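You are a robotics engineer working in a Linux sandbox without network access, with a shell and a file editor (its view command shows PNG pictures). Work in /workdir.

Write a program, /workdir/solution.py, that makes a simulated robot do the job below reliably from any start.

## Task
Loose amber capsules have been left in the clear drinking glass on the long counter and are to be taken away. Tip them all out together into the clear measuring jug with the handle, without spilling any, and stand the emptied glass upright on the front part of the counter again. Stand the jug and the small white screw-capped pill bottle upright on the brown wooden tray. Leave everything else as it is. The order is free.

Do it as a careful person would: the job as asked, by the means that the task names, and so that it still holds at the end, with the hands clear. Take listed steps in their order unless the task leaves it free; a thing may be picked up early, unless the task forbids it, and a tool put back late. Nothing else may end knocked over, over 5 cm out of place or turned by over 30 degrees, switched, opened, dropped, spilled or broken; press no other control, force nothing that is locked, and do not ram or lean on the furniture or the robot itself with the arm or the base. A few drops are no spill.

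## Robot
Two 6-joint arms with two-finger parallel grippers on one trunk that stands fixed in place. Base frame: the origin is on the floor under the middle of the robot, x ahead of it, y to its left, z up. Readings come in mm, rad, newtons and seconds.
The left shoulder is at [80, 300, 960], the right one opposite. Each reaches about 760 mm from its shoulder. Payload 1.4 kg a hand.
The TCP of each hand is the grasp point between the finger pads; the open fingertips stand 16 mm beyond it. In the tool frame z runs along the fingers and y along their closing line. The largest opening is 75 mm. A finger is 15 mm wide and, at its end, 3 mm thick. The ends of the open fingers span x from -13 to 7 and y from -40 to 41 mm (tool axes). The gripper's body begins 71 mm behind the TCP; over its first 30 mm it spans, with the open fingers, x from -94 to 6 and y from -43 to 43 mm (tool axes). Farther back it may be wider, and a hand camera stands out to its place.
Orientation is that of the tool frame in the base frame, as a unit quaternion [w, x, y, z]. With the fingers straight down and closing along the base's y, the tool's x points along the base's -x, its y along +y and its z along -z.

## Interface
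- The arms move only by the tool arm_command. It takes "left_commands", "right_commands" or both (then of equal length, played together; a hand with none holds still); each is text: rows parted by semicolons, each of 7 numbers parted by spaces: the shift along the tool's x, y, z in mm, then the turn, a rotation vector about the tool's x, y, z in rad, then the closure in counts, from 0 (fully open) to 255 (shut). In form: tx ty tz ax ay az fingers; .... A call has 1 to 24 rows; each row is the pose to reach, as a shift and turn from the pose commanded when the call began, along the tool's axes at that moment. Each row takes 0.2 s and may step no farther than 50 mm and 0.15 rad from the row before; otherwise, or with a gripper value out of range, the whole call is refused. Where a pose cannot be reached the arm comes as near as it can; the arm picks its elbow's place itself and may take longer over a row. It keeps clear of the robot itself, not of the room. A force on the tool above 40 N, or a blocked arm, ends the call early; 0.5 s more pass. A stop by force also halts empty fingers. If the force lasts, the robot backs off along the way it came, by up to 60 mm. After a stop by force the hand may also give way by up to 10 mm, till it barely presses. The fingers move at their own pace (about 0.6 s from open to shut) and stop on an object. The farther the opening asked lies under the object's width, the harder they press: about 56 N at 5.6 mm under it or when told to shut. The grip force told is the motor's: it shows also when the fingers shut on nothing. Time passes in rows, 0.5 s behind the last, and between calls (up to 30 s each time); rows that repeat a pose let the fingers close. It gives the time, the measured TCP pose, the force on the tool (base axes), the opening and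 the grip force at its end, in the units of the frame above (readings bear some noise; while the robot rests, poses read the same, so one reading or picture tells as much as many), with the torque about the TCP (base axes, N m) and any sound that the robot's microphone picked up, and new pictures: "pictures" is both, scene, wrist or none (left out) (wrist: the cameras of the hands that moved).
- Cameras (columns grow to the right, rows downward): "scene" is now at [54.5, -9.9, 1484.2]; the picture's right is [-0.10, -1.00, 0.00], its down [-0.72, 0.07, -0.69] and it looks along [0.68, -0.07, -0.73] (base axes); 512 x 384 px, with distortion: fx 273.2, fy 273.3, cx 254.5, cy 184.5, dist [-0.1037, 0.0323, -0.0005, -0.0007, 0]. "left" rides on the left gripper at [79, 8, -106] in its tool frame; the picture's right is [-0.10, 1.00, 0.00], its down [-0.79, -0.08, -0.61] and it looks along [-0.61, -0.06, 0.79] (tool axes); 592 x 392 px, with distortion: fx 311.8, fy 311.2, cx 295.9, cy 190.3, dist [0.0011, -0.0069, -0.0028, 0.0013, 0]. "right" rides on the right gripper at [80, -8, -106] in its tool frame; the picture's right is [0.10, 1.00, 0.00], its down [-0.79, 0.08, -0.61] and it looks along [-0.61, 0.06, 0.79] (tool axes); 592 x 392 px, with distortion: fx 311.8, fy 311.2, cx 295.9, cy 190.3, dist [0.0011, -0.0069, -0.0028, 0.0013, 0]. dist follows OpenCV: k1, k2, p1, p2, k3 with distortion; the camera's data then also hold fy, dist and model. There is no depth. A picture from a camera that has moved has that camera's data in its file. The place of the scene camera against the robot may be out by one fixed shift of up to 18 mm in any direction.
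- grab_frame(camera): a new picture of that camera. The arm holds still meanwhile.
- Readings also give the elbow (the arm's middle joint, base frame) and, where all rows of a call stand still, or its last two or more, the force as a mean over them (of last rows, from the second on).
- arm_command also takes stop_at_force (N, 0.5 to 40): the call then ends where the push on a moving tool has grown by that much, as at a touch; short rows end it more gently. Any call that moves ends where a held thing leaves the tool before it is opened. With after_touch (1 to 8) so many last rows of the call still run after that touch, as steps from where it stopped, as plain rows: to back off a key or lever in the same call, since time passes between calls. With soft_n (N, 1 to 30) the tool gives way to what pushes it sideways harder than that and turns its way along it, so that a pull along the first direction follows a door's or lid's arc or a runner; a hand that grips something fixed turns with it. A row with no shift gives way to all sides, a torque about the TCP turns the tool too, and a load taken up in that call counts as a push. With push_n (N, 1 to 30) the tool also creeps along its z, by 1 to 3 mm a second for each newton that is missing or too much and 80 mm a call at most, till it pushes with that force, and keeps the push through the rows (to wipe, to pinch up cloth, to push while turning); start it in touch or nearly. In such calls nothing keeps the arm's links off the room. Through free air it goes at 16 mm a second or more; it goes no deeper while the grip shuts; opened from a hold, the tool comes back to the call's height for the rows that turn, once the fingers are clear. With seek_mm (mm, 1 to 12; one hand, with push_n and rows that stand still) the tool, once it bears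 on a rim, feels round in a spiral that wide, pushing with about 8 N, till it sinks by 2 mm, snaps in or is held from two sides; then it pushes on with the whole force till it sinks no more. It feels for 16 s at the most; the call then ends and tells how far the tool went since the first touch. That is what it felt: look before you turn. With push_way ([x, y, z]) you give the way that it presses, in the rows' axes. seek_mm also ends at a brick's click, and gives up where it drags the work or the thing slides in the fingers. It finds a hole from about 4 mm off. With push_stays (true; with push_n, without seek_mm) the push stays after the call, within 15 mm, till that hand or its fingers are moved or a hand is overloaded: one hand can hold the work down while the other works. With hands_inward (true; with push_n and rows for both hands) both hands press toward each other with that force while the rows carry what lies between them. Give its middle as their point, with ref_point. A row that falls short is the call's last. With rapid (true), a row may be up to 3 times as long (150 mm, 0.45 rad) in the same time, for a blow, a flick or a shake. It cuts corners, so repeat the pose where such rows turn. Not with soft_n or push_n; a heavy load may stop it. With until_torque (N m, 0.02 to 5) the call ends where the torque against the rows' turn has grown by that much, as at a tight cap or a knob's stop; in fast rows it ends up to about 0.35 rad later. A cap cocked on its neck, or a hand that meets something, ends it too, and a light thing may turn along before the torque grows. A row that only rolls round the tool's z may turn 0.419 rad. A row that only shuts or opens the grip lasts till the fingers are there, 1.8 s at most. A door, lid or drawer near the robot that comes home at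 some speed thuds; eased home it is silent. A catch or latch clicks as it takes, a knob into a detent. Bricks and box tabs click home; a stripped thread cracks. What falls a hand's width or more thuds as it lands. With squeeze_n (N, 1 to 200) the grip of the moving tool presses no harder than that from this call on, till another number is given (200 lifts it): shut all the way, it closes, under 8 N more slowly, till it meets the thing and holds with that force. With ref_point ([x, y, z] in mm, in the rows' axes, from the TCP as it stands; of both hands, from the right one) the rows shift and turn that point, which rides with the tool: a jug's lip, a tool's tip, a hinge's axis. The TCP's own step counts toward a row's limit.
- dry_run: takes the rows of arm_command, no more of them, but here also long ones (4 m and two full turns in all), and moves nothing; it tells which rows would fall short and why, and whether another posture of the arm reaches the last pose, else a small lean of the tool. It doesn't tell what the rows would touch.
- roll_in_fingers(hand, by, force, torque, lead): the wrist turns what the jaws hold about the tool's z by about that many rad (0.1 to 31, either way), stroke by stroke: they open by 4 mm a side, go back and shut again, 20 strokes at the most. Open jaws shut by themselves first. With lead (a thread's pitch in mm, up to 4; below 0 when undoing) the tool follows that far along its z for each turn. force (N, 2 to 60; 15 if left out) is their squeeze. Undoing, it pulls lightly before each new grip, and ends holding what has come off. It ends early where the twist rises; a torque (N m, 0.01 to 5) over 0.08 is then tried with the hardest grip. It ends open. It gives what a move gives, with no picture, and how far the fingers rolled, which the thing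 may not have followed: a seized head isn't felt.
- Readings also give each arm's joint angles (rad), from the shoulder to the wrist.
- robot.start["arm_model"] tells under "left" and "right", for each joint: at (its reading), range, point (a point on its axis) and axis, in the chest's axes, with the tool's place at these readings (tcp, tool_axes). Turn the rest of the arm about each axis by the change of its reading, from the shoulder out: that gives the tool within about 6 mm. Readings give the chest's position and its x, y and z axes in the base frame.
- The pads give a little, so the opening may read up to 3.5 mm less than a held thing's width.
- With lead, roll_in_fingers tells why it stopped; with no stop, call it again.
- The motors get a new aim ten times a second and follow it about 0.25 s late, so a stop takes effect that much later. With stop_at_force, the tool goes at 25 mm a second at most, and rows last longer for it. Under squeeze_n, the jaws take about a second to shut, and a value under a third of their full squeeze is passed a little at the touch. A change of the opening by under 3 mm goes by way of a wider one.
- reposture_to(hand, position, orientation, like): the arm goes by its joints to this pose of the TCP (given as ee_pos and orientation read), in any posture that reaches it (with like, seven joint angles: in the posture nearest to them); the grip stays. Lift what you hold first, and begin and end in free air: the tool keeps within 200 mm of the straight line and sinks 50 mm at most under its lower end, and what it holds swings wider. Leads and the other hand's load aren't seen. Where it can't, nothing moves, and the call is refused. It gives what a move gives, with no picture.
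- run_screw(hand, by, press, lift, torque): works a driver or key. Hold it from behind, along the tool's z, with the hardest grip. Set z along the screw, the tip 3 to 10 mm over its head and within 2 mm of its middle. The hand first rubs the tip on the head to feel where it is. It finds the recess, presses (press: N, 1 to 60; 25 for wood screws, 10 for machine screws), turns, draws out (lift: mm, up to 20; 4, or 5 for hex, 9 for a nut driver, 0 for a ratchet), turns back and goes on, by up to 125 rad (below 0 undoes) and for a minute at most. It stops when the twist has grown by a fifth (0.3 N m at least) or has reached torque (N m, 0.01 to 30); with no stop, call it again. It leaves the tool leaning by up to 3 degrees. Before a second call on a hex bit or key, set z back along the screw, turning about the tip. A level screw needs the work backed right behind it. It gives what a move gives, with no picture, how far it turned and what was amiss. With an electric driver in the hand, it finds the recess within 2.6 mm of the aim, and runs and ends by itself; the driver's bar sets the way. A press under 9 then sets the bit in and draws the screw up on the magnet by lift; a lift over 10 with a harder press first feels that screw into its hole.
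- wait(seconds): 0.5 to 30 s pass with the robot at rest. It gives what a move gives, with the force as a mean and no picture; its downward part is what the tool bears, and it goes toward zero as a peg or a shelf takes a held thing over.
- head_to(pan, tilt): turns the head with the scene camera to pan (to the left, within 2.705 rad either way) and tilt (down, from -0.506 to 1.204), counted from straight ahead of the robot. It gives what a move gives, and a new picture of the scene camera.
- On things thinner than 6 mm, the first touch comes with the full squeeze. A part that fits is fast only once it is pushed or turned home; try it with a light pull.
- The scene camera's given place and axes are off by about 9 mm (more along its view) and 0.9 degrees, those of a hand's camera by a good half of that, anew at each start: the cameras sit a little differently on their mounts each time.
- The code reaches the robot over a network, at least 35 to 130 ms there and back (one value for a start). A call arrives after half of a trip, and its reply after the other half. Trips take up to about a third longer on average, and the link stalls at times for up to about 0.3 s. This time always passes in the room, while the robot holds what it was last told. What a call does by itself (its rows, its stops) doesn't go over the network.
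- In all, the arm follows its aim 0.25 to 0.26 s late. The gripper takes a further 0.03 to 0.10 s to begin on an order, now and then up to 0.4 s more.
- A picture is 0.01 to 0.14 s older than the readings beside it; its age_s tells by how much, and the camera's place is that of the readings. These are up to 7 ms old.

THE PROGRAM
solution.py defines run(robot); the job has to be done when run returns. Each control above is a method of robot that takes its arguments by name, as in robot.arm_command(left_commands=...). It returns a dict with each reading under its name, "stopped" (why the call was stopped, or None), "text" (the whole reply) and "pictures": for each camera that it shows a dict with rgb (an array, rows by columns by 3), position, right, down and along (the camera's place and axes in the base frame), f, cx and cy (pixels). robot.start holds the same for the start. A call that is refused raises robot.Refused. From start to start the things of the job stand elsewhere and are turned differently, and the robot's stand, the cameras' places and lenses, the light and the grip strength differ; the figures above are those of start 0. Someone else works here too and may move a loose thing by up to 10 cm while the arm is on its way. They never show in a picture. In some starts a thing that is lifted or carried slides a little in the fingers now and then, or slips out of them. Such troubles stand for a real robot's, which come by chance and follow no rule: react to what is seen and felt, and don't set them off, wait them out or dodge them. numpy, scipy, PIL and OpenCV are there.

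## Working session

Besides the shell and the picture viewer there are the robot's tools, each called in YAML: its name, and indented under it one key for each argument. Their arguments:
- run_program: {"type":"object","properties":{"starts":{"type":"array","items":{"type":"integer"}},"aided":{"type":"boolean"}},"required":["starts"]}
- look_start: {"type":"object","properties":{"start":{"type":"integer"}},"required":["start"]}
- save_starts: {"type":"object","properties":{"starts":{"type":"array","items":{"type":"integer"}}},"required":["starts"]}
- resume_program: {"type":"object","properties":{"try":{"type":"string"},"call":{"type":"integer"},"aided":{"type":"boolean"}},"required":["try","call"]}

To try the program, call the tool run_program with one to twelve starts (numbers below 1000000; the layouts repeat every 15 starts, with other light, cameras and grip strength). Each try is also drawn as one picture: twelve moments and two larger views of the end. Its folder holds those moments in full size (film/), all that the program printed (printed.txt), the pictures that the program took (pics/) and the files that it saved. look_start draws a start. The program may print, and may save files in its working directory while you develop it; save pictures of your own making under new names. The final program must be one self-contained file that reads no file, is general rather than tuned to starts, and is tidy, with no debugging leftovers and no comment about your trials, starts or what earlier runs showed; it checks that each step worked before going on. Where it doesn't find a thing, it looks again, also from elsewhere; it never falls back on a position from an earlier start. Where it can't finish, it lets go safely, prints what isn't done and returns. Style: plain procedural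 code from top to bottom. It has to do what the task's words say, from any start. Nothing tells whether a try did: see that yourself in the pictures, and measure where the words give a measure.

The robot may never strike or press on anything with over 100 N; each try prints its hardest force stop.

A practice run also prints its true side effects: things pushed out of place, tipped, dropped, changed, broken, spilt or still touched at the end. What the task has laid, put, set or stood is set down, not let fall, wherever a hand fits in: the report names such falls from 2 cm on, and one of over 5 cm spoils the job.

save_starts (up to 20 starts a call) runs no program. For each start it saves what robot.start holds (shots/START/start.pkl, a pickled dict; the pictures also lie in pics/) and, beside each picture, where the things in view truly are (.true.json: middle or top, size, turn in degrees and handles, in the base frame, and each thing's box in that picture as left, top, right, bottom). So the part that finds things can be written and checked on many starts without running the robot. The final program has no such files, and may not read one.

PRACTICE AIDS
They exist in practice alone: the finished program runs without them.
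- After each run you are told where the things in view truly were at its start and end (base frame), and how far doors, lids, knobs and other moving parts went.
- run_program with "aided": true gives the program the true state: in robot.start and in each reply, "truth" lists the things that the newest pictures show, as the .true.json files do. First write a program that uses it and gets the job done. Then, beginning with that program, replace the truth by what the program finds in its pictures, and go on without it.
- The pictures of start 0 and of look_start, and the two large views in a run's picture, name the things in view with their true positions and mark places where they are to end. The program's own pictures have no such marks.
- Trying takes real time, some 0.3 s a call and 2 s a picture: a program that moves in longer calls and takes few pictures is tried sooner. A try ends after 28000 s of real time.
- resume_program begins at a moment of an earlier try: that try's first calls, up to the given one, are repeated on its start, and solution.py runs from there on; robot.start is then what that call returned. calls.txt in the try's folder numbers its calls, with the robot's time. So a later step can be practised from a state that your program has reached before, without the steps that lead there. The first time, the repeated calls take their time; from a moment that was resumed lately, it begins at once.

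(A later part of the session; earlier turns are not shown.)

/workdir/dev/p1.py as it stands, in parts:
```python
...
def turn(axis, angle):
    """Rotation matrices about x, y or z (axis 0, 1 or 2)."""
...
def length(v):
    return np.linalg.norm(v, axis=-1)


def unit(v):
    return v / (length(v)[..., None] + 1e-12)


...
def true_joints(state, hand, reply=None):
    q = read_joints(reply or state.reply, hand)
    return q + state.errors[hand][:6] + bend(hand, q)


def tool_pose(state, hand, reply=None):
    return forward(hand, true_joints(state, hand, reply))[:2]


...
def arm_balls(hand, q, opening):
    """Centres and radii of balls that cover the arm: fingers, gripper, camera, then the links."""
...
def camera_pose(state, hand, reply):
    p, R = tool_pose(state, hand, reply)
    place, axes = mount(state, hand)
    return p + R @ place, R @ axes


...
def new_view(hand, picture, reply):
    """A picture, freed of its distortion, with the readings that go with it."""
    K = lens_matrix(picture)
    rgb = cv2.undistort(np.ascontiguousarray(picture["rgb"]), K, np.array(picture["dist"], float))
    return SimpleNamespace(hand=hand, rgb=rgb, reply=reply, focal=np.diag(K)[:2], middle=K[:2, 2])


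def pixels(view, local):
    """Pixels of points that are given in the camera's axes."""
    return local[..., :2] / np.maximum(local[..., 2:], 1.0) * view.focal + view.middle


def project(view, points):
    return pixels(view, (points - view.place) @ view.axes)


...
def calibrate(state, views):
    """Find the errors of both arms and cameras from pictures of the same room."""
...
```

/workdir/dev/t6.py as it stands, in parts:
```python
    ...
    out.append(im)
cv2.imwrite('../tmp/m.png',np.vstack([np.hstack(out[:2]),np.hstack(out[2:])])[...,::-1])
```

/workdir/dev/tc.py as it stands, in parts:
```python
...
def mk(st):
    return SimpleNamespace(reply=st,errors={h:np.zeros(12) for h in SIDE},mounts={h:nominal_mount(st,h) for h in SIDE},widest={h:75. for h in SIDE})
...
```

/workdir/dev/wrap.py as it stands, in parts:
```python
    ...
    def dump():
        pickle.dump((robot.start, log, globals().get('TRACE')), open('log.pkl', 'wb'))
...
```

```bash
cd /workdir; cat dev/wrap.py dev/tc.py dev/edg.py dev/exp1.py dev/mont.py
```

```text
# ---- development harness ----
_run = run
def run(robot):
    import pickle, threading, os, sys, traceback, time
    log = []
    class Rec:
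        start = robot.start
        Refused = robot.Refused
        def __getattr__(self, name):
            def call(**kw):
                r = getattr(robot, name)(**kw)
                log.append((name, kw, r))
                return r
            return call
    def dump():
        pickle.dump((robot.start, log, globals().get('TRACE')), open('log.pkl', 'wb'))
    def bark():
        print('WATCHDOG'); sys.stdout.flush(); dump(); os._exit(3)
    t = threading.Timer(1300, bark); t.daemon = True; t.start()
    t0 = time.time()
    try:
        _run(Rec())
    finally:
        t.cancel(); dump(); print('real %.0f s, cpu %.0f s' % (time.time() - t0, time.process_time()))
from p1 import *
import pickle,time,sys
np.set_printoptions(precision=2,suppress=True,linewidth=170)
def mk(st):
    return SimpleNamespace(reply=st,errors={h:np.zeros(12) for h in SIDE},mounts={h:nominal_mount(st,h) for h in SIDE},widest={h:75. for h in SIDE})
u=np.r_[[1/DEG]*6,1,1,1,[1/DEG]*3]
if __name__=='__main__':
  for s in (0,2,12,13):
    st,log,T=pickle.load(open(f'../runs/005_start{s}/log.pkl','rb'))
    S=mk(st);V=[new_view(h,r['pictures'][h],r) for n,kw,r in log for h in SIDE if h in r['pictures']]
    t=time.time();print(s,calibrate(S,V[:12]),S.agreeing,round(time.time()-t,1))
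    for h in SIDE:print('  ',S.errors[h]*u)
    pickle.dump((S,V),open(f'../tmp/S{s}.pkl','wb'))
  st,log=pickle.load(open('../runs/004_start9/log.pkl','rb'))
  V=[new_view(h,r['pictures'][h],r) for h,r in log if h!='scene']
  for k in range(3):
    S=mk(st);print(calibrate(S,V[k::3]),S.agreeing)
    for h in SIDE:print('  ',S.errors[h]*u)
from cal import *
from scipy.ndimage import map_coordinates
def edgemap(rgb,eps=0.012):
    f=np.log(cv2.GaussianBlur(rgb.astype(np.float32),(0,0),0.8)+20)
    ch=np.dstack([f.mean(2),1.5*(f[...,0]-f[...,2])])
    gx=cv2.Scharr(ch,-1,1,0)/32;gy=cv2.Scharr(ch,-1,0,1)/32
    xx,yy,xy=(gx*gx).sum(2),(gy*gy).sum(2),(gx*gy).sum(2)
    m=xx+yy;top=cv2.dilate(m,np.ones((3,3)))
    k=(m/(top+1e-12))/(m+(eps/2)**2)
    return np.dstack([(xx-yy)*k,2*xy*k])
def samp(E,uv):
    sh=uv.shape[:-1];u=uv.reshape(-1,2).astype(np.float32);n=len(u);W=1000
    u=np.pad(u,((0,-n%W),(0,0))).reshape(-1,W,2)
    return cv2.remap(E,u,None,cv2.INTER_LINEAR).reshape(-1,E.shape[2])[:n].reshape(sh+(E.shape[2],))
def evid(v,P,T):
    a=proj(v['pic'],P,v['C'],v['R']);t=proj(v['pic'],P+T,v['C'],v['R'])-a
    s=samp(v['E'],a);n=(t**2).sum(-1)+1e-9
    return (s[...,0]*(t[...,1]**2-t[...,0]**2)-s[...,1]*2*t[...,0]*t[...,1])/n,s[...,2]
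def load9():
    start,log=pickle.load(open('../runs/004_start9/log.pkl','rb'))
    V=[(h,r,r['pictures'][h]) for h,r in log if h!='scene']
    x,C,R,X=pickle.load(open('../tmp/cal9.pkl','rb'))
    mask={}
    for h in ('left','right'):
        g=np.median([p['rgb'].mean(2) for hh,r,p in V if hh==h],0)
        mask[h]=(cv2.dilate((g<85).astype(np.uint8),np.ones((9,9)))==0).astype(np.float32)
    return [dict(pic=p,C=C[i],R=R[i],h=h,E=np.dstack([edgemap(p['rgb'])*mask[h][...,None],mask[h]])) for i,(h,r,p) in enumerate(V)]
def ring(V,c,r,n=48):
    a=np.linspace(0,2*np.pi,n,endpoint=False);u=np.c_[np.cos(a),np.sin(a),0*a];t=np.c_[-np.sin(a),np.cos(a),0*a]
    P=c[:,None]+r[:,None,None]*u;s=0;w=0
    for v in V:
        e,m=evid(v,P,t);s=s+e.sum(1);w=w+m.sum(1)
    return s/(w+1e-6)
def side(V,c,r,slope):
    s=0;w=0
    for v in V:
        d=v['C']-c;D=np.linalg.norm(d[:,:2],axis=1);az=np.arctan2(d[:,1],d[:,0]);h=np.arccos(np.clip((r+slope*d[:,2])/D,-1,1))
        for sg in(1,-1):
            u=np.c_[np.cos(az+sg*h),np.sin(az+sg*h),0*az]
            e,m=evid(v,c+r[:,None]*u,u*slope+[0,0,1]);s=s+e;w=w+m
    return s/(w+1e-6)
import sys
sys.path.insert(0,'/workdir/dev')
from k2 import *
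from mv import pose,quat
TRACE=[]
SURVEY=np.array([[20,-15,0,80,-15,15],[-30,0,-10,80,15,-30],[-10,25,-20,45,-60,-90],[-50,0,5,55,65,85],[-5,-25,-15,70,20,100],[25,20,-30,80,-40,100]])*DEG
SURVEY=SURVEY[[0,5,4,3,1,2]]
MIRROR=np.array([-1,1,1,1,-1,-1])
def run(robot):
    r=robot.start;aim={}
    robot.arm_command(**{h+'_commands':';'.join(f'0 0 {-25*k} 0 0 0 0' for k in range(1,5)) for h in SIDE})
    for h in SIDE:
        q=np.array([0,-15,5,80,0,0])*DEG;p,R=forward(h,q)[:2]
        r=robot.reposture_to(hand=h,position=[float(v) for v in p],orientation=quat(R));aim[h]=q
        print(h,(joints_of(r,h)-q)/DEG,r['time_s'])
    def go(t,g=0,pics='none',hold=1):
        n=max(max(np.abs(t[h]-aim[h]).max()/0.07,np.linalg.norm(forward(h,t[h])[0]-forward(h,aim[h])[0])/22) for h in t);n=int(n)+1
        s=np.r_[np.arange(1,n+1)/n,[1]*hold]
        Q={h:aim[h]+s[:,None]*(t[h]-aim[h]) for h in t}
        for k in range(0,len(s),18):
            kw={}
            for h in t:
                p0,R0=forward(h,aim[h])[:2];p,R=forward(h,Q[h][k:k+18])[:2]
                rows=np.c_[(p-p0)@R0,Rotation.from_matrix(R0.T@R).as_rotvec()]
                kw[h+'_commands']=';'.join(' '.join(f'{v:.4f}' for v in w)+f' {g}' for w in rows);aim[h]=Q[h][k:k+18][-1]
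            r=robot.arm_command(**kw,pictures=pics if k+18>=len(s) else 'none')
            if r['stopped']:print(r['stopped'])
        for h in t:TRACE.append((h,aim[h],joints_of(r,h),r[h+'_wrist_force'],r[h+'_opening'],r['time_s']))
    for q in SURVEY:go({'left':q,'right':q*MIRROR},pics='wrist')
    q=np.array([0,-15,5,70,0,0])*DEG
    go({'left':q,'right':q})
    for g in (0,60,120,180,255,0):go({'left':q,'right':q},g=g,hold=4,pics='wrist' if g==180 else 'none')
    q=inverse('left',np.array([560,250,1120.]),facing(-5,35))
    go({'left':q,'right':q*MIRROR})
    for j in range(6):
        for d in (1,1.25,1.5,1.25,1,.75,.5,.25,0,-.5):
            e=np.zeros(6);e[j]=d*DEG*(1 if j<3 else 3);go({'left':q+e,'right':(q+e)*MIRROR},hold=0)
import sys
from PIL import Image, ImageDraw
def mont(files,out,cols=2,k=1.0):
    ims=[Image.open(f).convert('RGB') for f in files]
    w=int(max(i.width for i in ims)*k);h=int(max(i.height for i in ims)*k)
    M=Image.new('RGB',(w*cols,h*((len(ims)+cols-1)//cols)))
    for n,(f,i) in enumerate(zip(files,ims)):
        i=i.resize((int(i.width*k),int(i.height*k)),Image.BICUBIC)
        ImageDraw.Draw(i).text((3,3),f.split('/')[-1],fill=(255,0,0))
        M.paste(i,(w*(n%cols),h*(n//cols)))
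    M.save(out)
if __name__=='__main__':
    mont(sys.argv[3:],'/workdir/tmp/m.png',int(sys.argv[1]),float(sys.argv[2]))
```

```bash
cd /workdir; ls runs/005_start0 runs/005_start0/pics shots/0 shots/0/pics; python3 dev/mont.py 3 0.8 $(ls runs/005_start0/pics/*.png | head -15); cat shots/0/pics/*scene.true.json | head -c 3000
```

```text
runs/005_start0:
calls.txt
film
film.png
log.pkl
pics
printed.txt
solution.py

runs/005_start0/pics:
000_left.json
000_left.png
000_right.json
000_right.png
000_scene.json
000_scene.png
004_left.json
004_left.png
004_right.json
004_right.png
007_left.json
007_left.png
007_right.json
007_right.png
009_left.json
009_left.png
009_right.json
009_right.png
010_left.json
010_left.png
010_right.json
010_right.png
013_left.json
013_left.png
013_right.json
013_right.png
016_left.json
016_left.png
016_right.json
016_right.png
025_left.json
025_left.png
025_right.json
025_right.png

shots/0:
pics
start.pkl

shots/0/pics:
000_left.json
000_left.png
000_left.true.json
000_right.json
000_right.png
000_right.true.json
000_scene.json
000_scene.png
000_scene.true.json
{"time_s": 0.0, "things": [{"name": "tooth glass", "centre": [540.0, 190.0, 910.0], "size": [76.0, 74.0, 100.0], "yaw": -90.0, "tilt": 0, "foot_top_z": [860.0, 960.0], "box": [148, 184, 182, 226]}, {"name": "measuring jug", "centre": [557.0, 21.0, 932.0], "size": [173.0, 120.0, 145.0], "yaw": -107.0, "tilt": 0, "foot_top_z": [860.0, 1005.0], "handles": [[533.0, -56.0, 940.0]], "box": [194, 156, 260, 222]}, {"name": "counter front", "top": [540.0, 90.0, 860.0], "size": [1200.0, 240.0], "yaw": -90.0}, {"name": "wooden tray", "centre": [503.0, -324.0, 877.0], "size": [360.0, 136.0, 34.0], "yaw": -80.0, "tilt": 0, "foot_top_z": [860.0, 894.0], "box": [284, 177, 395, 248]}, {"name": "pill bottle",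 "centre": [452.0, 252.0, 908.0], "size": [52.0, 52.0, 96.0], "yaw": -124.0, "tilt": 0, "foot_top_z": [860.0, 956.0], "box": [126, 225, 154, 254]}, {"name": "lid", "centre": [452.0, 252.0, 950.0], "size": [44.0, 44.0, 18.0], "yaw": -124.0, "tilt": 0, "foot_top_z": [941.0, 959.0], "box": [124, 217, 144, 236]}, {"name": "hairbrush", "centre": [711.0, 320.0, 880.0], "size": [234.0, 68.0, 40.0], "yaw": -85.0, "tilt": 3, "foot_top_z": [858.0, 902.0], "handles": [[704.0, 390.0, 869.0]], "box": [101, 163, 173, 184]}, {"name": "right counter door", "centre": [440.0, -315.0, 477.0], "handles": [[408.0, -143.0, 720.0]], "moves": "turns", "axis": [0.0, 0.0, 1.0], "pivot": [431.0, -515.0, 500.0], "now": 0.0, "shut_open": [0.0, 100.0], "box": [272, 242, 411, 323]}, {"name": "face cloth", "centre": [740.0, -367.0, 871.0], "corners": [[802.0, -430.0, 865.0], [809.0, -302.0, 869.0], [661.0, -317.0, 870.0], [677.0, -431.0, 887.0]], "top_z": 894.0, "box": [318, 142, 367, 173]}, {"name": "counter top drawer", "centre": [650.0, 90.0, 698.0], "handles": [[415.0, 94.0, 728.0]], "moves": "slides", "axis": [-1.0, 0.0, 0.0], "now": 0.0, "shut_open": [0.0, 430.0], "box": [138, 255, 281, 289]}]}
```

View /workdir/start0/pics/000_scene.png

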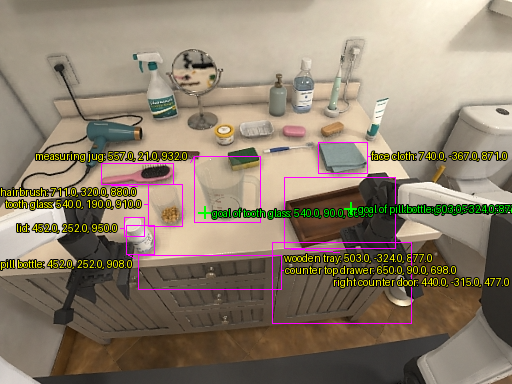

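```bash
cd /workdir; python3 - <<'E'
import sys,pickle
sys.path.insert(0,'dev')
from p1 import *
from PIL import Image
for s in (0,12):
    S,V=pickle.load(open(f'tmp/S{s}.pkl','rb'))
    ims=[v.rgb for v in V[:12]]
    M=np.vstack([np.hstack(ims[k:k+3]) for k in range(0,12,3)])
    Image.fromarray(M).save(f'tmp/m{s}.png')
E
```

```text
(no output)
```

View /workdir/tmp/m0.png

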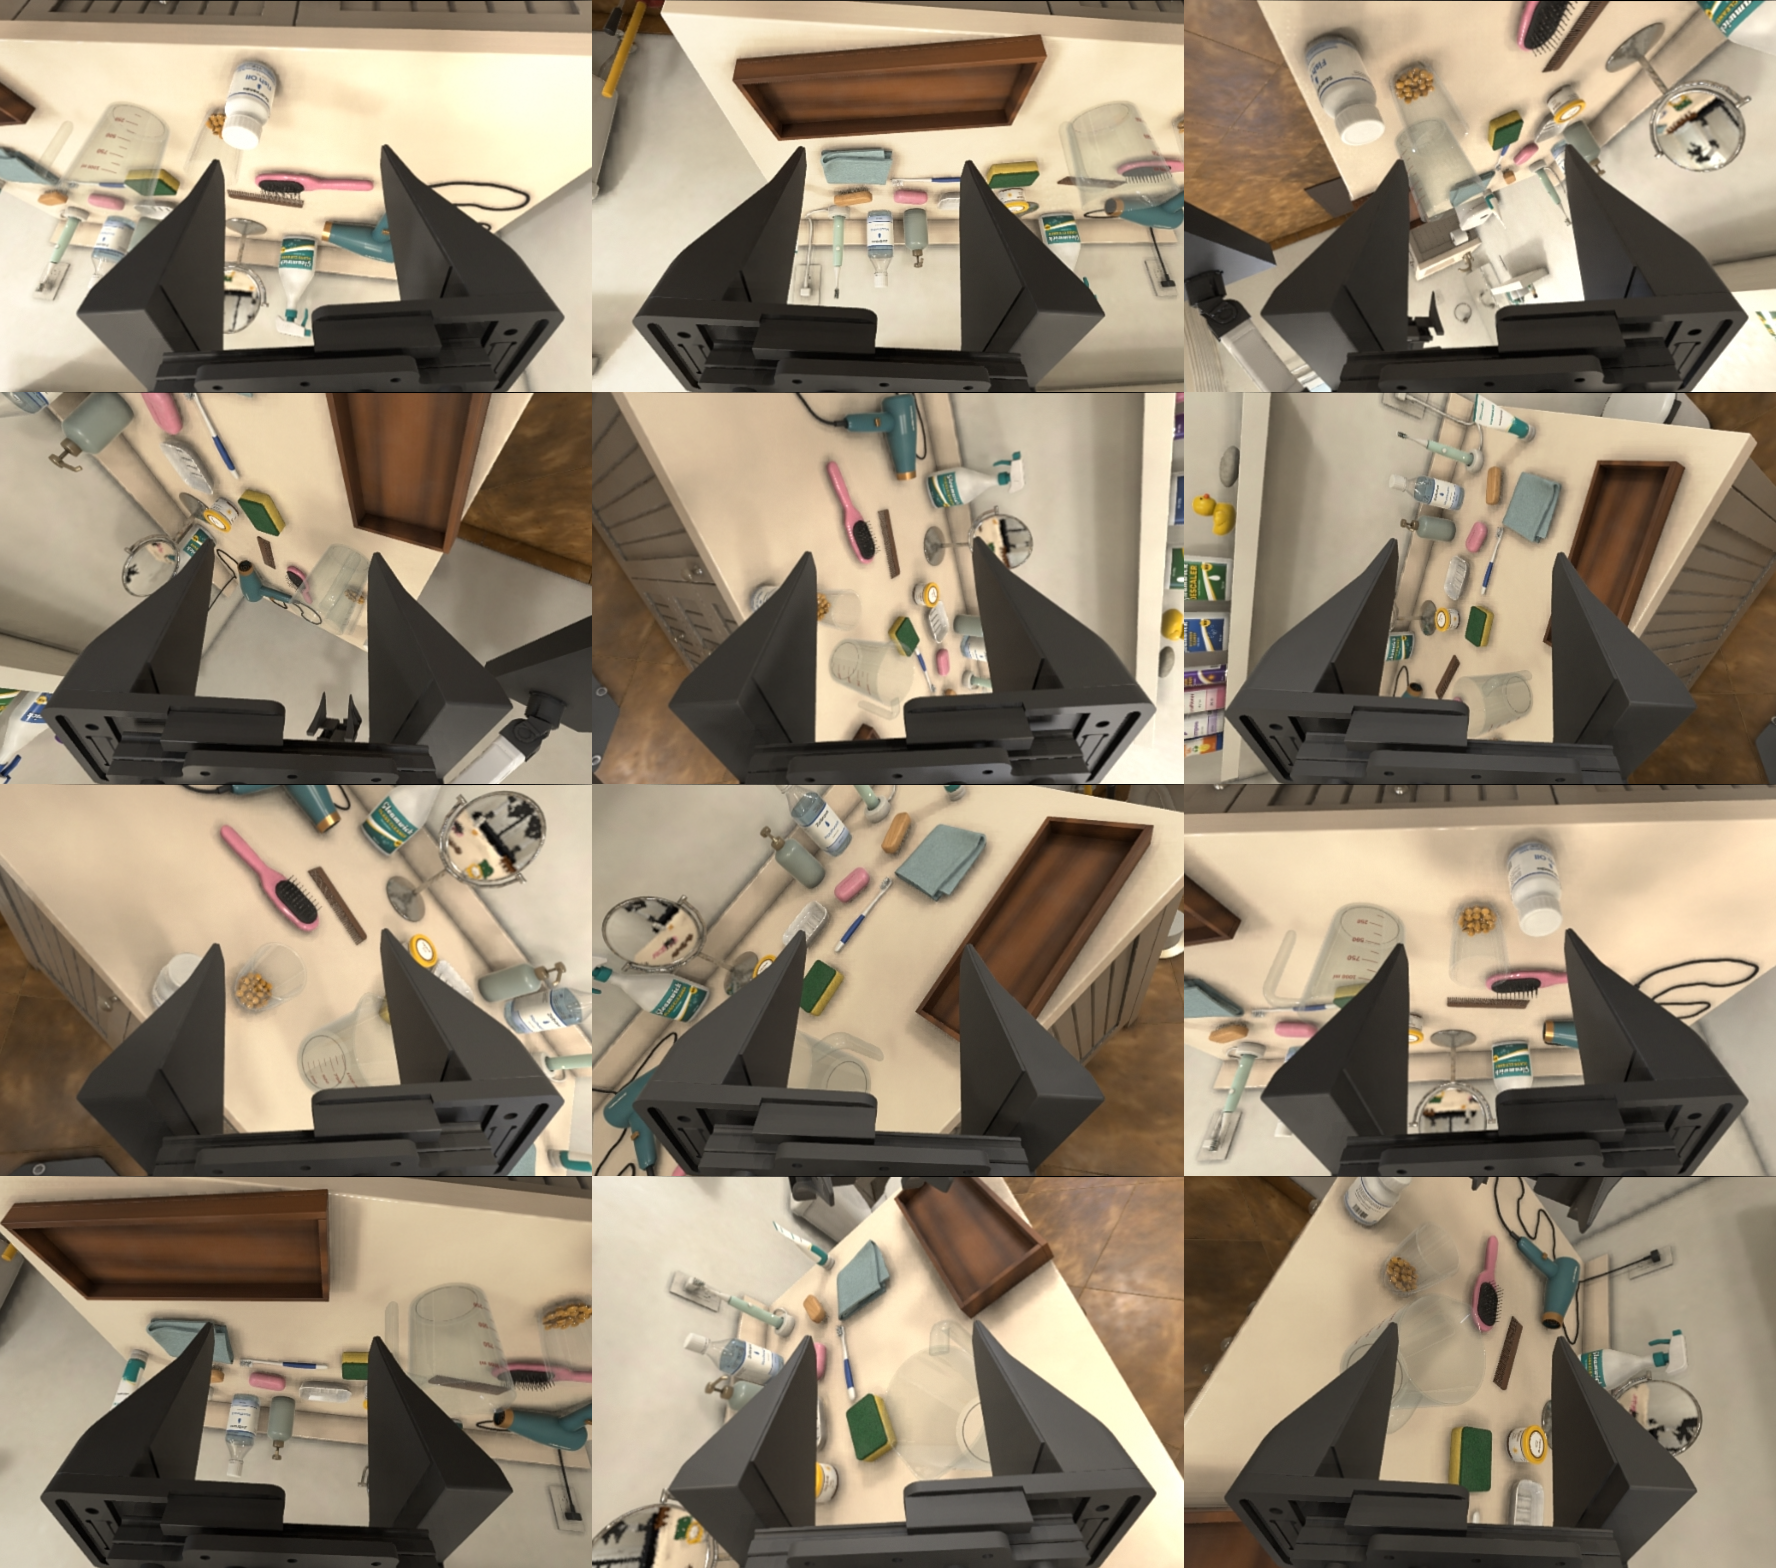

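```bash
cd /workdir; python3 - <<'E'
import json,glob,collections,numpy as np
agg=collections.defaultdict(list)
lay={}
for s in range(15):
    th={}
    for f in glob.glob(f'shots/{s}/pics/*.true.json'):
        for t in json.load(open(f))['things']: th[t['name']]=t
    cf=th['counter front']; cx,cy=cf['top'][:2]
    lay[s]=th
    print(s,cf['top'],cf['yaw'],*[ (n[-5:],[int(v) for v in th[n]['centre'][:2]],th[n]['yaw']) for n in ('tooth glass','measuring jug','pill bottle','wooden tray') if n in th])
    for n,t in th.items():
        if 'centre' in t and 'size' in t: agg[n].append((t['centre'][0]-cx,t['centre'][1]-cy,*t['size']))
for n,a in agg.items():
    a=np.array(a);print(n,len(a),a.min(0),a.max(0))
import pickle;pickle.dump(lay,open('tmp/lay.pkl','wb'))
E
cd dev; (timeout 560 python3 - <<'E'
from tc import *
st,log=pickle.load(open('../runs/004_start9/log.pkl','rb'))
V=[new_view(h,r['pictures'][h],r) for h,r in log if h!='scene']
S=mk(st);t=time.time();print(calibrate(S,V),S.agreeing,time.time()-t)
for v in V: v.reply={k:x for k,x in v.reply.items() if k!='pictures'}; del v.looks
pickle.dump((S,V),open('../tmp/S9.pkl','wb'))
E
)
```

```text
0 [540.0, 90.0, 860.0] -90.0 ('glass', [540, 190], -90.0) ('g jug', [557, 21], -107.0) ('ottle', [452, 252], -124.0) (' tray', [503, -324], -80.0)
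1 [490.0, 140.0, 860.0] -90.0 ('glass', [487, 202], -168.0) ('g jug', [482, 78], -177.0) ('ottle', [561, 463], 177.0) (' tray', [459, -234], 84.0)
2 [590.0, 90.0, 860.0] -90.0 ('glass', [591, 209], -105.0) ('g jug', [618, 65], -18.0) ('ottle', [621, 325], 65.0) (' tray', [588, -234], -91.0)
3 [590.0, 140.0, 860.0] -90.0 ('glass', [592, 204], -149.0) ('g jug', [535, 34], -167.0) ('ottle', [620, 440], -30.0) (' tray', [589, -255], -87.0)
True [182. 316. 143. 171. 184. 103. 305. 202. 126. 307.  11.  95. 125. 148. 111. 100. 136. 162. 163. 330. 231. 223. 146.  87. 219. 333. 319. 134. 173. 131. 131. 134. 184.
  79. 166. 170. 139. 154.  69. 121. 147. 121.  78.  77. 154. 112. 123. 180. 115. 155.  91. 110.  88. 161. 160. 216. 126. 156. 148. 106. 108. 128.] 137.46218180656433Traceback (most recent call last):
  File "<stdin>", line 8, in <module>
KeyError: 'counter front'
```

```bash
cd /workdir; python3 - <<'E'
import json,glob,collections,numpy as np
agg=collections.defaultdict(list)
lay={}
for s in range(15):
    th={}
    for f in glob.glob(f'shots/{s}/pics/*.true.json')+glob.glob(f'shots/{s+15}/pics/*.true.json'):
        for t in json.load(open(f))['things']: th[t['name']]=t
    lay[s]=th
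    cf=th.get('counter front')
    print(s,cf and cf['top'],*[ (n[-5:],[int(v) for v in th[n]['centre'][:2]],th[n]['yaw']) for n in ('tooth glass','measuring jug','pill bottle','wooden tray') if n in th])
    if not cf: continue
    cx,cy=cf['top'][:2]
    for n,t in th.items():
        if 'centre' in t and 'size' in t: agg[n].append((t['centre'][0]-cx,t['centre'][1]-cy,*t['size']))
for n,a in agg.items():
    a=np.array(a);print(n,len(a),a.min(0),a.max(0))
import pickle;pickle.dump(lay,open('tmp/lay.pkl','wb'))
E
cd dev; python3 - <<'E'
from tc import *
from PIL import Image
# ortho picture of the counter from start 9
S,V=pickle.load(open('../tmp/S9.pkl','rb'))
X,Y=np.meshgrid(np.arange(1100,300,-1.),np.arange(800,-650,-1.),indexing='ij')
P=np.dstack([X,Y,0*X+860])
ims=[]
for v in V[::2]:
    if v.place[2]<1080: continue
    uv=project(v,P).astype(np.float32)
    im=cv2.remap(v.rgb,uv,None,cv2.INTER_LINEAR).astype(np.float16)
    m=np.ones(v.rgb.shape[:2],np.uint8);m[300:]=0;m[140:,40:230]=0;m[140:,360:]=0
    ok=cv2.remap(m,uv,None,cv2.INTER_NEAREST)>0
    im[~ok]=np.nan;ims.append(im)
print(len(ims))
o=np.nan_to_num(np.nanmedian(np.array(ims),0)).astype(np.uint8)
for x in range(300,1100,100): cv2.putText(o,str(x),(0,1100-x),0,.5,(255,0,0))
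for y in range(-600,800,100): cv2.putText(o,'|'+str(y),(800-y,15),0,.5,(255,0,0))
Image.fromarray(o).save('../tmp/m.png')
E
```

```text
0 [540.0, 90.0, 860.0] ('glass', [540, 190], -90.0) ('g jug', [557, 21], -107.0) ('ottle', [452, 252], -124.0) (' tray', [503, -324], -80.0)
1 [490.0, 140.0, 860.0] ('glass', [487, 202], -168.0) ('g jug', [482, 78], -177.0) ('ottle', [561, 463], 177.0) (' tray', [459, -234], 84.0)
2 [590.0, 90.0, 860.0] ('glass', [591, 209], -105.0) ('g jug', [618, 65], -18.0) ('ottle', [621, 325], 65.0) (' tray', [588, -234], -91.0)
3 [590.0, 140.0, 860.0] ('glass', [592, 204], -149.0) ('g jug', [535, 34], -167.0) ('ottle', [620, 440], -30.0) (' tray', [589, -255], -87.0)
4 [540.0, 90.0, 860.0] ('glass', [589, 173], -149.0) ('g jug', [552, 29], -171.0) ('ottle', [446, 377], -138.0) (' tray', [567, -293], 92.0)
5 None ('glass', [544, 208], -145.0) ('g jug', [554, 49], -5.0) ('ottle', [546, 409], -61.0) (' tray', [470, -305], 85.0)
6 [540.0, 90.0, 860.0] ('glass', [560, 193], 105.0) ('g jug', [531, 0], -34.0) ('ottle', [547, 338], -82.0) (' tray', [550, -337], 99.0)
7 None ('glass', [487, 139], -3.0) ('g jug', [506, 11], 171.0) ('ottle', [431, 411], 3.0) (' tray', [470, -305], -74.0)
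8 None ('glass', [511, 233], 161.0) ('g jug', [495, 88], -172.0) ('ottle', [538, 467], -13.0) (' tray', [492, -265], -85.0)
9 [490.0, 140.0, 860.0] ('glass', [507, 245], -171.0) ('g jug', [497, 90], -101.0) ('ottle', [539, 404], 41.0) (' tray', [460, -307], -68.0)
10 [590.0, 90.0, 860.0] ('glass', [619, 200], -19.0) ('g jug', [581, 12], -50.0) ('ottle', [597, 413], 100.0) (' tray', [604, -204], 3.0)
11 [490.0, 90.0, 860.0] ('glass', [426, 201], 68.0) ('g jug', [478, 53], -4.0) ('ottle', [458, 346], 33.0) (' tray', [445, -229], -76.0)
12 [540.0, 40.0, 860.0] ('glass', [529, 98], 166.0) ('g jug', [530, -68], -97.0) ('ottle', [513, 402], -178.0) (' tray', [530, -369], 89.0)
13 None ('glass', [563, 240], 102.0) ('g jug', [521, 77], 112.0) ('ottle', [557, 404], -12.0) (' tray', [483, -282], -100.0)
14 [540.0, 140.0, 860.0] ('glass', [560, 249], -114.0) ('g jug', [594, 51], 99.0) ('ottle', [464, 419], -99.0) (' tray', [495, -277], -80.0)
tooth glass 11 [-64.  58.  76.  74. 100.] [ 49. 119.  76.  74. 100.]
measuring jug 11 [ -55. -108.  173.  120.  145.] [ 54. -25. 173. 120. 145.]
wooden tray 11 [ -45. -447.  360.  136.   34.] [  27. -294.  360.  136.   34.]
pill bottle 11 [-94. 162.  52.  52.  96.] [ 71. 362.  52.  52.  96.]
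lid 11 [-94. 162.  44.  44.  18.] [ 71. 362.  44.  44.  18.]
hairbrush 11 [171. 230. 234.  68.  40.] [171. 230. 234.  68.  40.]
toothbrush 3 [ 265. -285.  190.   15.   17.] [ 265. -285.  190.   15.   17.]
comb 3 [275. 120. 175.  40.   4.] [275. 120. 175.  40.   4.]
31<stdin>:16: RuntimeWarning: All-NaN slice encountered
```

View /workdir/tmp/m.png

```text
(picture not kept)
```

```bash
cd /workdir
cat > dev/p2.py <<'E'


# ---------------------------------------------------------------- seeing things
# A thing's pose is the middle of its foot (x, y, z), its lean about x and y, and its turn about its axis.

def ring(height, radius, count, opaque=False):
    """Rows of point, direction and outward normal; a line with no normal shows from all sides."""
    out = turn(2, np.arange(count) * 2 * np.pi / count)
    return np.c_[radius * out[..., 0] + height * UP, out[..., 1], opaque * out[..., 0]]


def line(a, b, count, normal=(0, 0, 0)):
    a, b = np.array(a, float), np.array(b, float)
    return np.array([[*(a + (b - a) * (k + 0.5) / count), *unit(b - a), *normal] for k in range(count)])


def rectangle(half_length, half_width, height, facing_out=0):
    corners = np.array([[half_length, half_width, height]] * 4) * [[1, 1, 1], [-1, 1, 1], [-1, -1, 1], [1, -1, 1]]
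    return np.vstack([line(a, b, int(length(b - a) / 14), facing_out * np.cross(unit(b - a), UP))
                      for a, b in zip(corners, np.roll(corners, -1, 0))])


def flank(heights, radii, count):
    """Rows of height, radius and slope along the side of a round thing."""
    z = np.interp(np.arange(count) + 0.5, [0, count], [heights[0], heights[-1]])
    return np.c_[z, np.interp(z, heights, radii), np.interp(z + 0.5, heights, radii) - np.interp(z - 0.5, heights, radii)]


def prepare(state, view):
    """Pose a view, and mark its edges, its colours and what the robot itself hides in it."""
    view.place, view.axes = camera_pose(state, view.hand, view.reply)
    clear = np.ones(view.rgb.shape[:2], np.float32)
    p, R = tool_pose(state, view.hand, view.reply)
    gap = [0, view.reply[view.hand + "_opening"] / 2, 0]
    for corners in [(c + gap) * [1, side, 1] for c in FINGER_CORNERS for side in (1, -1)] + [PALM_CORNERS]:
        cv2.fillConvexPoly(clear, cv2.convexHull(project(view, p + corners @ R.T).round().astype(np.int32)), 0)
    other = OTHER[view.hand]
    centres, radii = arm_balls(other, true_joints(state, other, view.reply), view.reply[other + "_opening"])
    for local, radius in zip((centres - view.place) @ view.axes, radii):
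        if local[2] > radius + 20:
            size = radius * view.focal[0] * length(local) / local[2] ** 2
            cv2.circle(clear, pixels(view, local).round().astype(int), int(size), 0, -1)
    clear[:2] = clear[-2:] = clear[:, :2] = clear[:, -2:] = 0
    clear = cv2.erode(clear, np.ones((7, 7)))

    logs = np.log(cv2.GaussianBlur(view.rgb.astype(np.float32), (0, 0), 0.8) + 20)
    light, warmth = logs.mean(2), logs[..., 0] - logs[..., 2]
    tones = np.dstack([light, 1.5 * warmth])
    gx, gy = cv2.Scharr(tones, -1, 1, 0) / 32, cv2.Scharr(tones, -1, 0, 1) / 32
    xx, yy, xy = (gx * gx).sum(2), (gy * gy).sum(2), (gx * gy).sum(2)
    power = xx + yy + 1e-12
    grain = np.percentile(power[clear > 0], 25)
    crest = clear * power / cv2.dilate(power, np.ones((3, 3))) / (power + 4 * grain)
    view.edges = {0: np.dstack([(xx - yy) * crest, 2 * xy * crest, clear])}

    bright = (light > np.percentile(light[clear > 0], 50)) & (clear > 0)
    light, warmth = light - np.median(light[bright]), warmth - np.median(warmth[bright])
    redness = logs[..., 0] - logs[..., 1] - np.median((logs[..., 0] - logs[..., 1])[bright])
    amber = (warmth > 0.22) & (light > -1.0) & (redness < 0.55 * warmth)
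    view.colours = np.dstack([amber, light < -0.55, (warmth < -0.06) & (light > -0.7), clear > 0]) * clear[..., None]
    return view


def sample(image, at):
    return cv2.remap(image, np.clip(at, -9, 9999).astype(np.float32), None, cv2.INTER_LINEAR)


def edges_blurred(view, spread):
    """The view's edges, widened so that they still count about that many pixels off."""
    level = int(np.clip(np.log2(max(spread, 0.1)) + 1.5, 0, 5))
    if level not in view.edges:
        sigma = 2.0 ** (level - 1)
        view.edges[level] = cv2.GaussianBlur(view.edges[0], (0, 0), sigma) * np.float32([1 + sigma / 2] * 2 + [1])
    return view.edges[level]


def pose_axes(poses):
    return turn(0, poses[..., 3]) @ turn(1, poses[..., 4]) @ turn(2, poses[..., 5])


def outline(shape, view, feet, axes):
    """Points and directions of a thing's outline in the camera's axes, and which of them face it."""
    feet, axes = (feet - view.place) @ view.axes, view.axes.T @ axes
    feet, to_camera = feet[:, None].astype(np.float32), np.swapaxes(axes, 1, 2).astype(np.float32)
    points, ways, normals = [part.astype(np.float32) @ to_camera for part in np.split(shape.lines, 3, 1)]
    points += feet
    shown = (points * normals).sum(-1) <= 0
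    z, radius, slope = shape.flank.astype(np.float32).T[..., None]
    axis = to_camera[:, 2:]
    above = -(feet * axis).sum(-1, keepdims=True)
    towards = -feet - above * axis
    cosine = (radius + slope * (above - z)) / length(towards)[..., None]
    across = np.sqrt(np.maximum(1 - cosine ** 2, 0)) * np.cross(axis, unit(towards))
    for out in (cosine * unit(towards) + across, cosine * unit(towards) - across):
        points = np.concatenate([points, feet + z * axis + radius * out], 1)
        ways = np.concatenate([ways, axis + slope * out], 1)
        shown = np.concatenate([shown, np.abs(cosine[..., 0]) < 1], 1)
    return points, ways, shown & (points[..., 2] > 30)


def agreement(shape, views, poses, blur=0.0):
    """How well the pictures bear out each pose, from about 0 to 1, and how many pictures' worth is seen."""
    feet, axes = poses[:, :3], pose_axes(poses)
    edges = colour = seen = seen_colour = 0
    for view in views:
        points, ways, shown = outline(shape, view, feet, axes)
        du, dv = np.moveaxis(ways[..., :2] * points[..., 2:] - points[..., :2] * ways[..., 2:], -1, 0)
        spread = blur * view.focal[0] / length(np.median(feet, 0) - view.place)
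        found = sample(edges_blurred(view, spread), pixels(view, points)) * shown[..., None]
        edges += ((found[..., 0] * (dv * dv - du * du) - found[..., 1] * 2 * du * dv) / (du * du + dv * dv + 1e-6)).mean(1)
        seen += found[..., 2].mean(1)
        if len(shape.tints):
            spots = (feet[:, None] + shape.tints[:, :3] @ np.swapaxes(axes, 1, 2) - view.place) @ view.axes
            found = sample(view.colours, pixels(view, spots)) * (spots[..., 2:] > 30)
            colour += (found[..., :3] * shape.tints[:, 3:]).sum(-1).mean(1)
            seen_colour += found[..., 3].mean(1)
    doubt = 0.15 * np.sqrt(len(views))
    return edges / (seen + doubt) + colour / (seen_colour + doubt), seen


def refine(shape, views, pose, spread, rounds=7):
    """The best pose near a given one. Spread tells how far each of its six numbers may be off."""
    chance = np.random.default_rng(0)
    free = np.asarray(spread) > 0
    scale = np.array([1, 1, 1, 60, 60, 100])
    cover = np.diag((spread * scale) ** 2)
    for k in range(rounds):
        poses = pose + free * chance.multivariate_normal(np.zeros(6), cover, 60 * free.sum(), method="eigh") / scale
        blur = 0.45 * np.sqrt(np.trace(cover) / free.sum())
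        best = poses[np.argsort(-agreement(shape, views, poses, blur)[0])[:len(poses) // 8]]
        pose, cover = best.mean(0), 0.8 * np.cov((best * scale).T) + 0.15 * cover
    score, seen = agreement(shape, views, pose[None])
    return pose, score[0], seen[0]


def search(shape, views, low, high, height):
    """The best upright pose with its foot in a rectangle."""
    x, y, yaw = np.meshgrid(*[np.arange(a, b + 1, shape.step) for a, b in zip(low, high)], shape.turns, indexing="ij")
    poses = np.stack([x, y, 0 * x + height, 0 * x, 0 * x, yaw], -1).reshape(-1, 6)
    scores = np.concatenate([agreement(shape, views, part, 0.5 * shape.step)[0]
                             for part in np.array_split(poses, len(poses) // 2000 + 1)])
    spread = np.array([0.6 * shape.step] * 2 + [0, 0, 0, np.ptp(shape.turns[:2]) / 2])
    fits = []
    for k in range(4):
        pose = poses[scores.argmax()]
        fits.append(refine(shape, views, pose, spread))
        scores[length(poses[:, :2] - pose[:2]) < 3 * shape.step] = -1
    return max(fits, key=lambda fit: fit[1])
E
cat > dev/ld.py <<'E'
import pickle,time,sys,glob
def load(parts):
    g=sys._getframe(1).f_globals
    src=''.join(open(f'/workdir/dev/p{k}.py').read() for k in parts)
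    exec(compile(src,'sol','exec'),g)
    g['np'].set_printoptions(precision=2,suppress=True,linewidth=170)
E
cd dev; cat > t10.py <<'E'
from ld import *
load('12')
from PIL import Image
S,V=pickle.load(open('../tmp/S0.pkl','rb'))
ims=[]
for v in [V[i] for i in (0,2,9,12)]:
    prepare(S,v);c=v.edges[0][...,2]
    im=v.rgb.copy();im[(c>0)!=(cv2.erode(c,np.ones((3,3)))>0)]=[255,0,0]
    e=np.hypot(v.edges[0][...,0],v.edges[0][...,1])
    ims.append(np.hstack([im,np.dstack([e*255]*3),v.colours[...,:3]*255]).astype(np.uint8))
Image.fromarray(np.vstack(ims)).save('../tmp/m.png')
E
python3 t10.py
```

```text
(no output)
```

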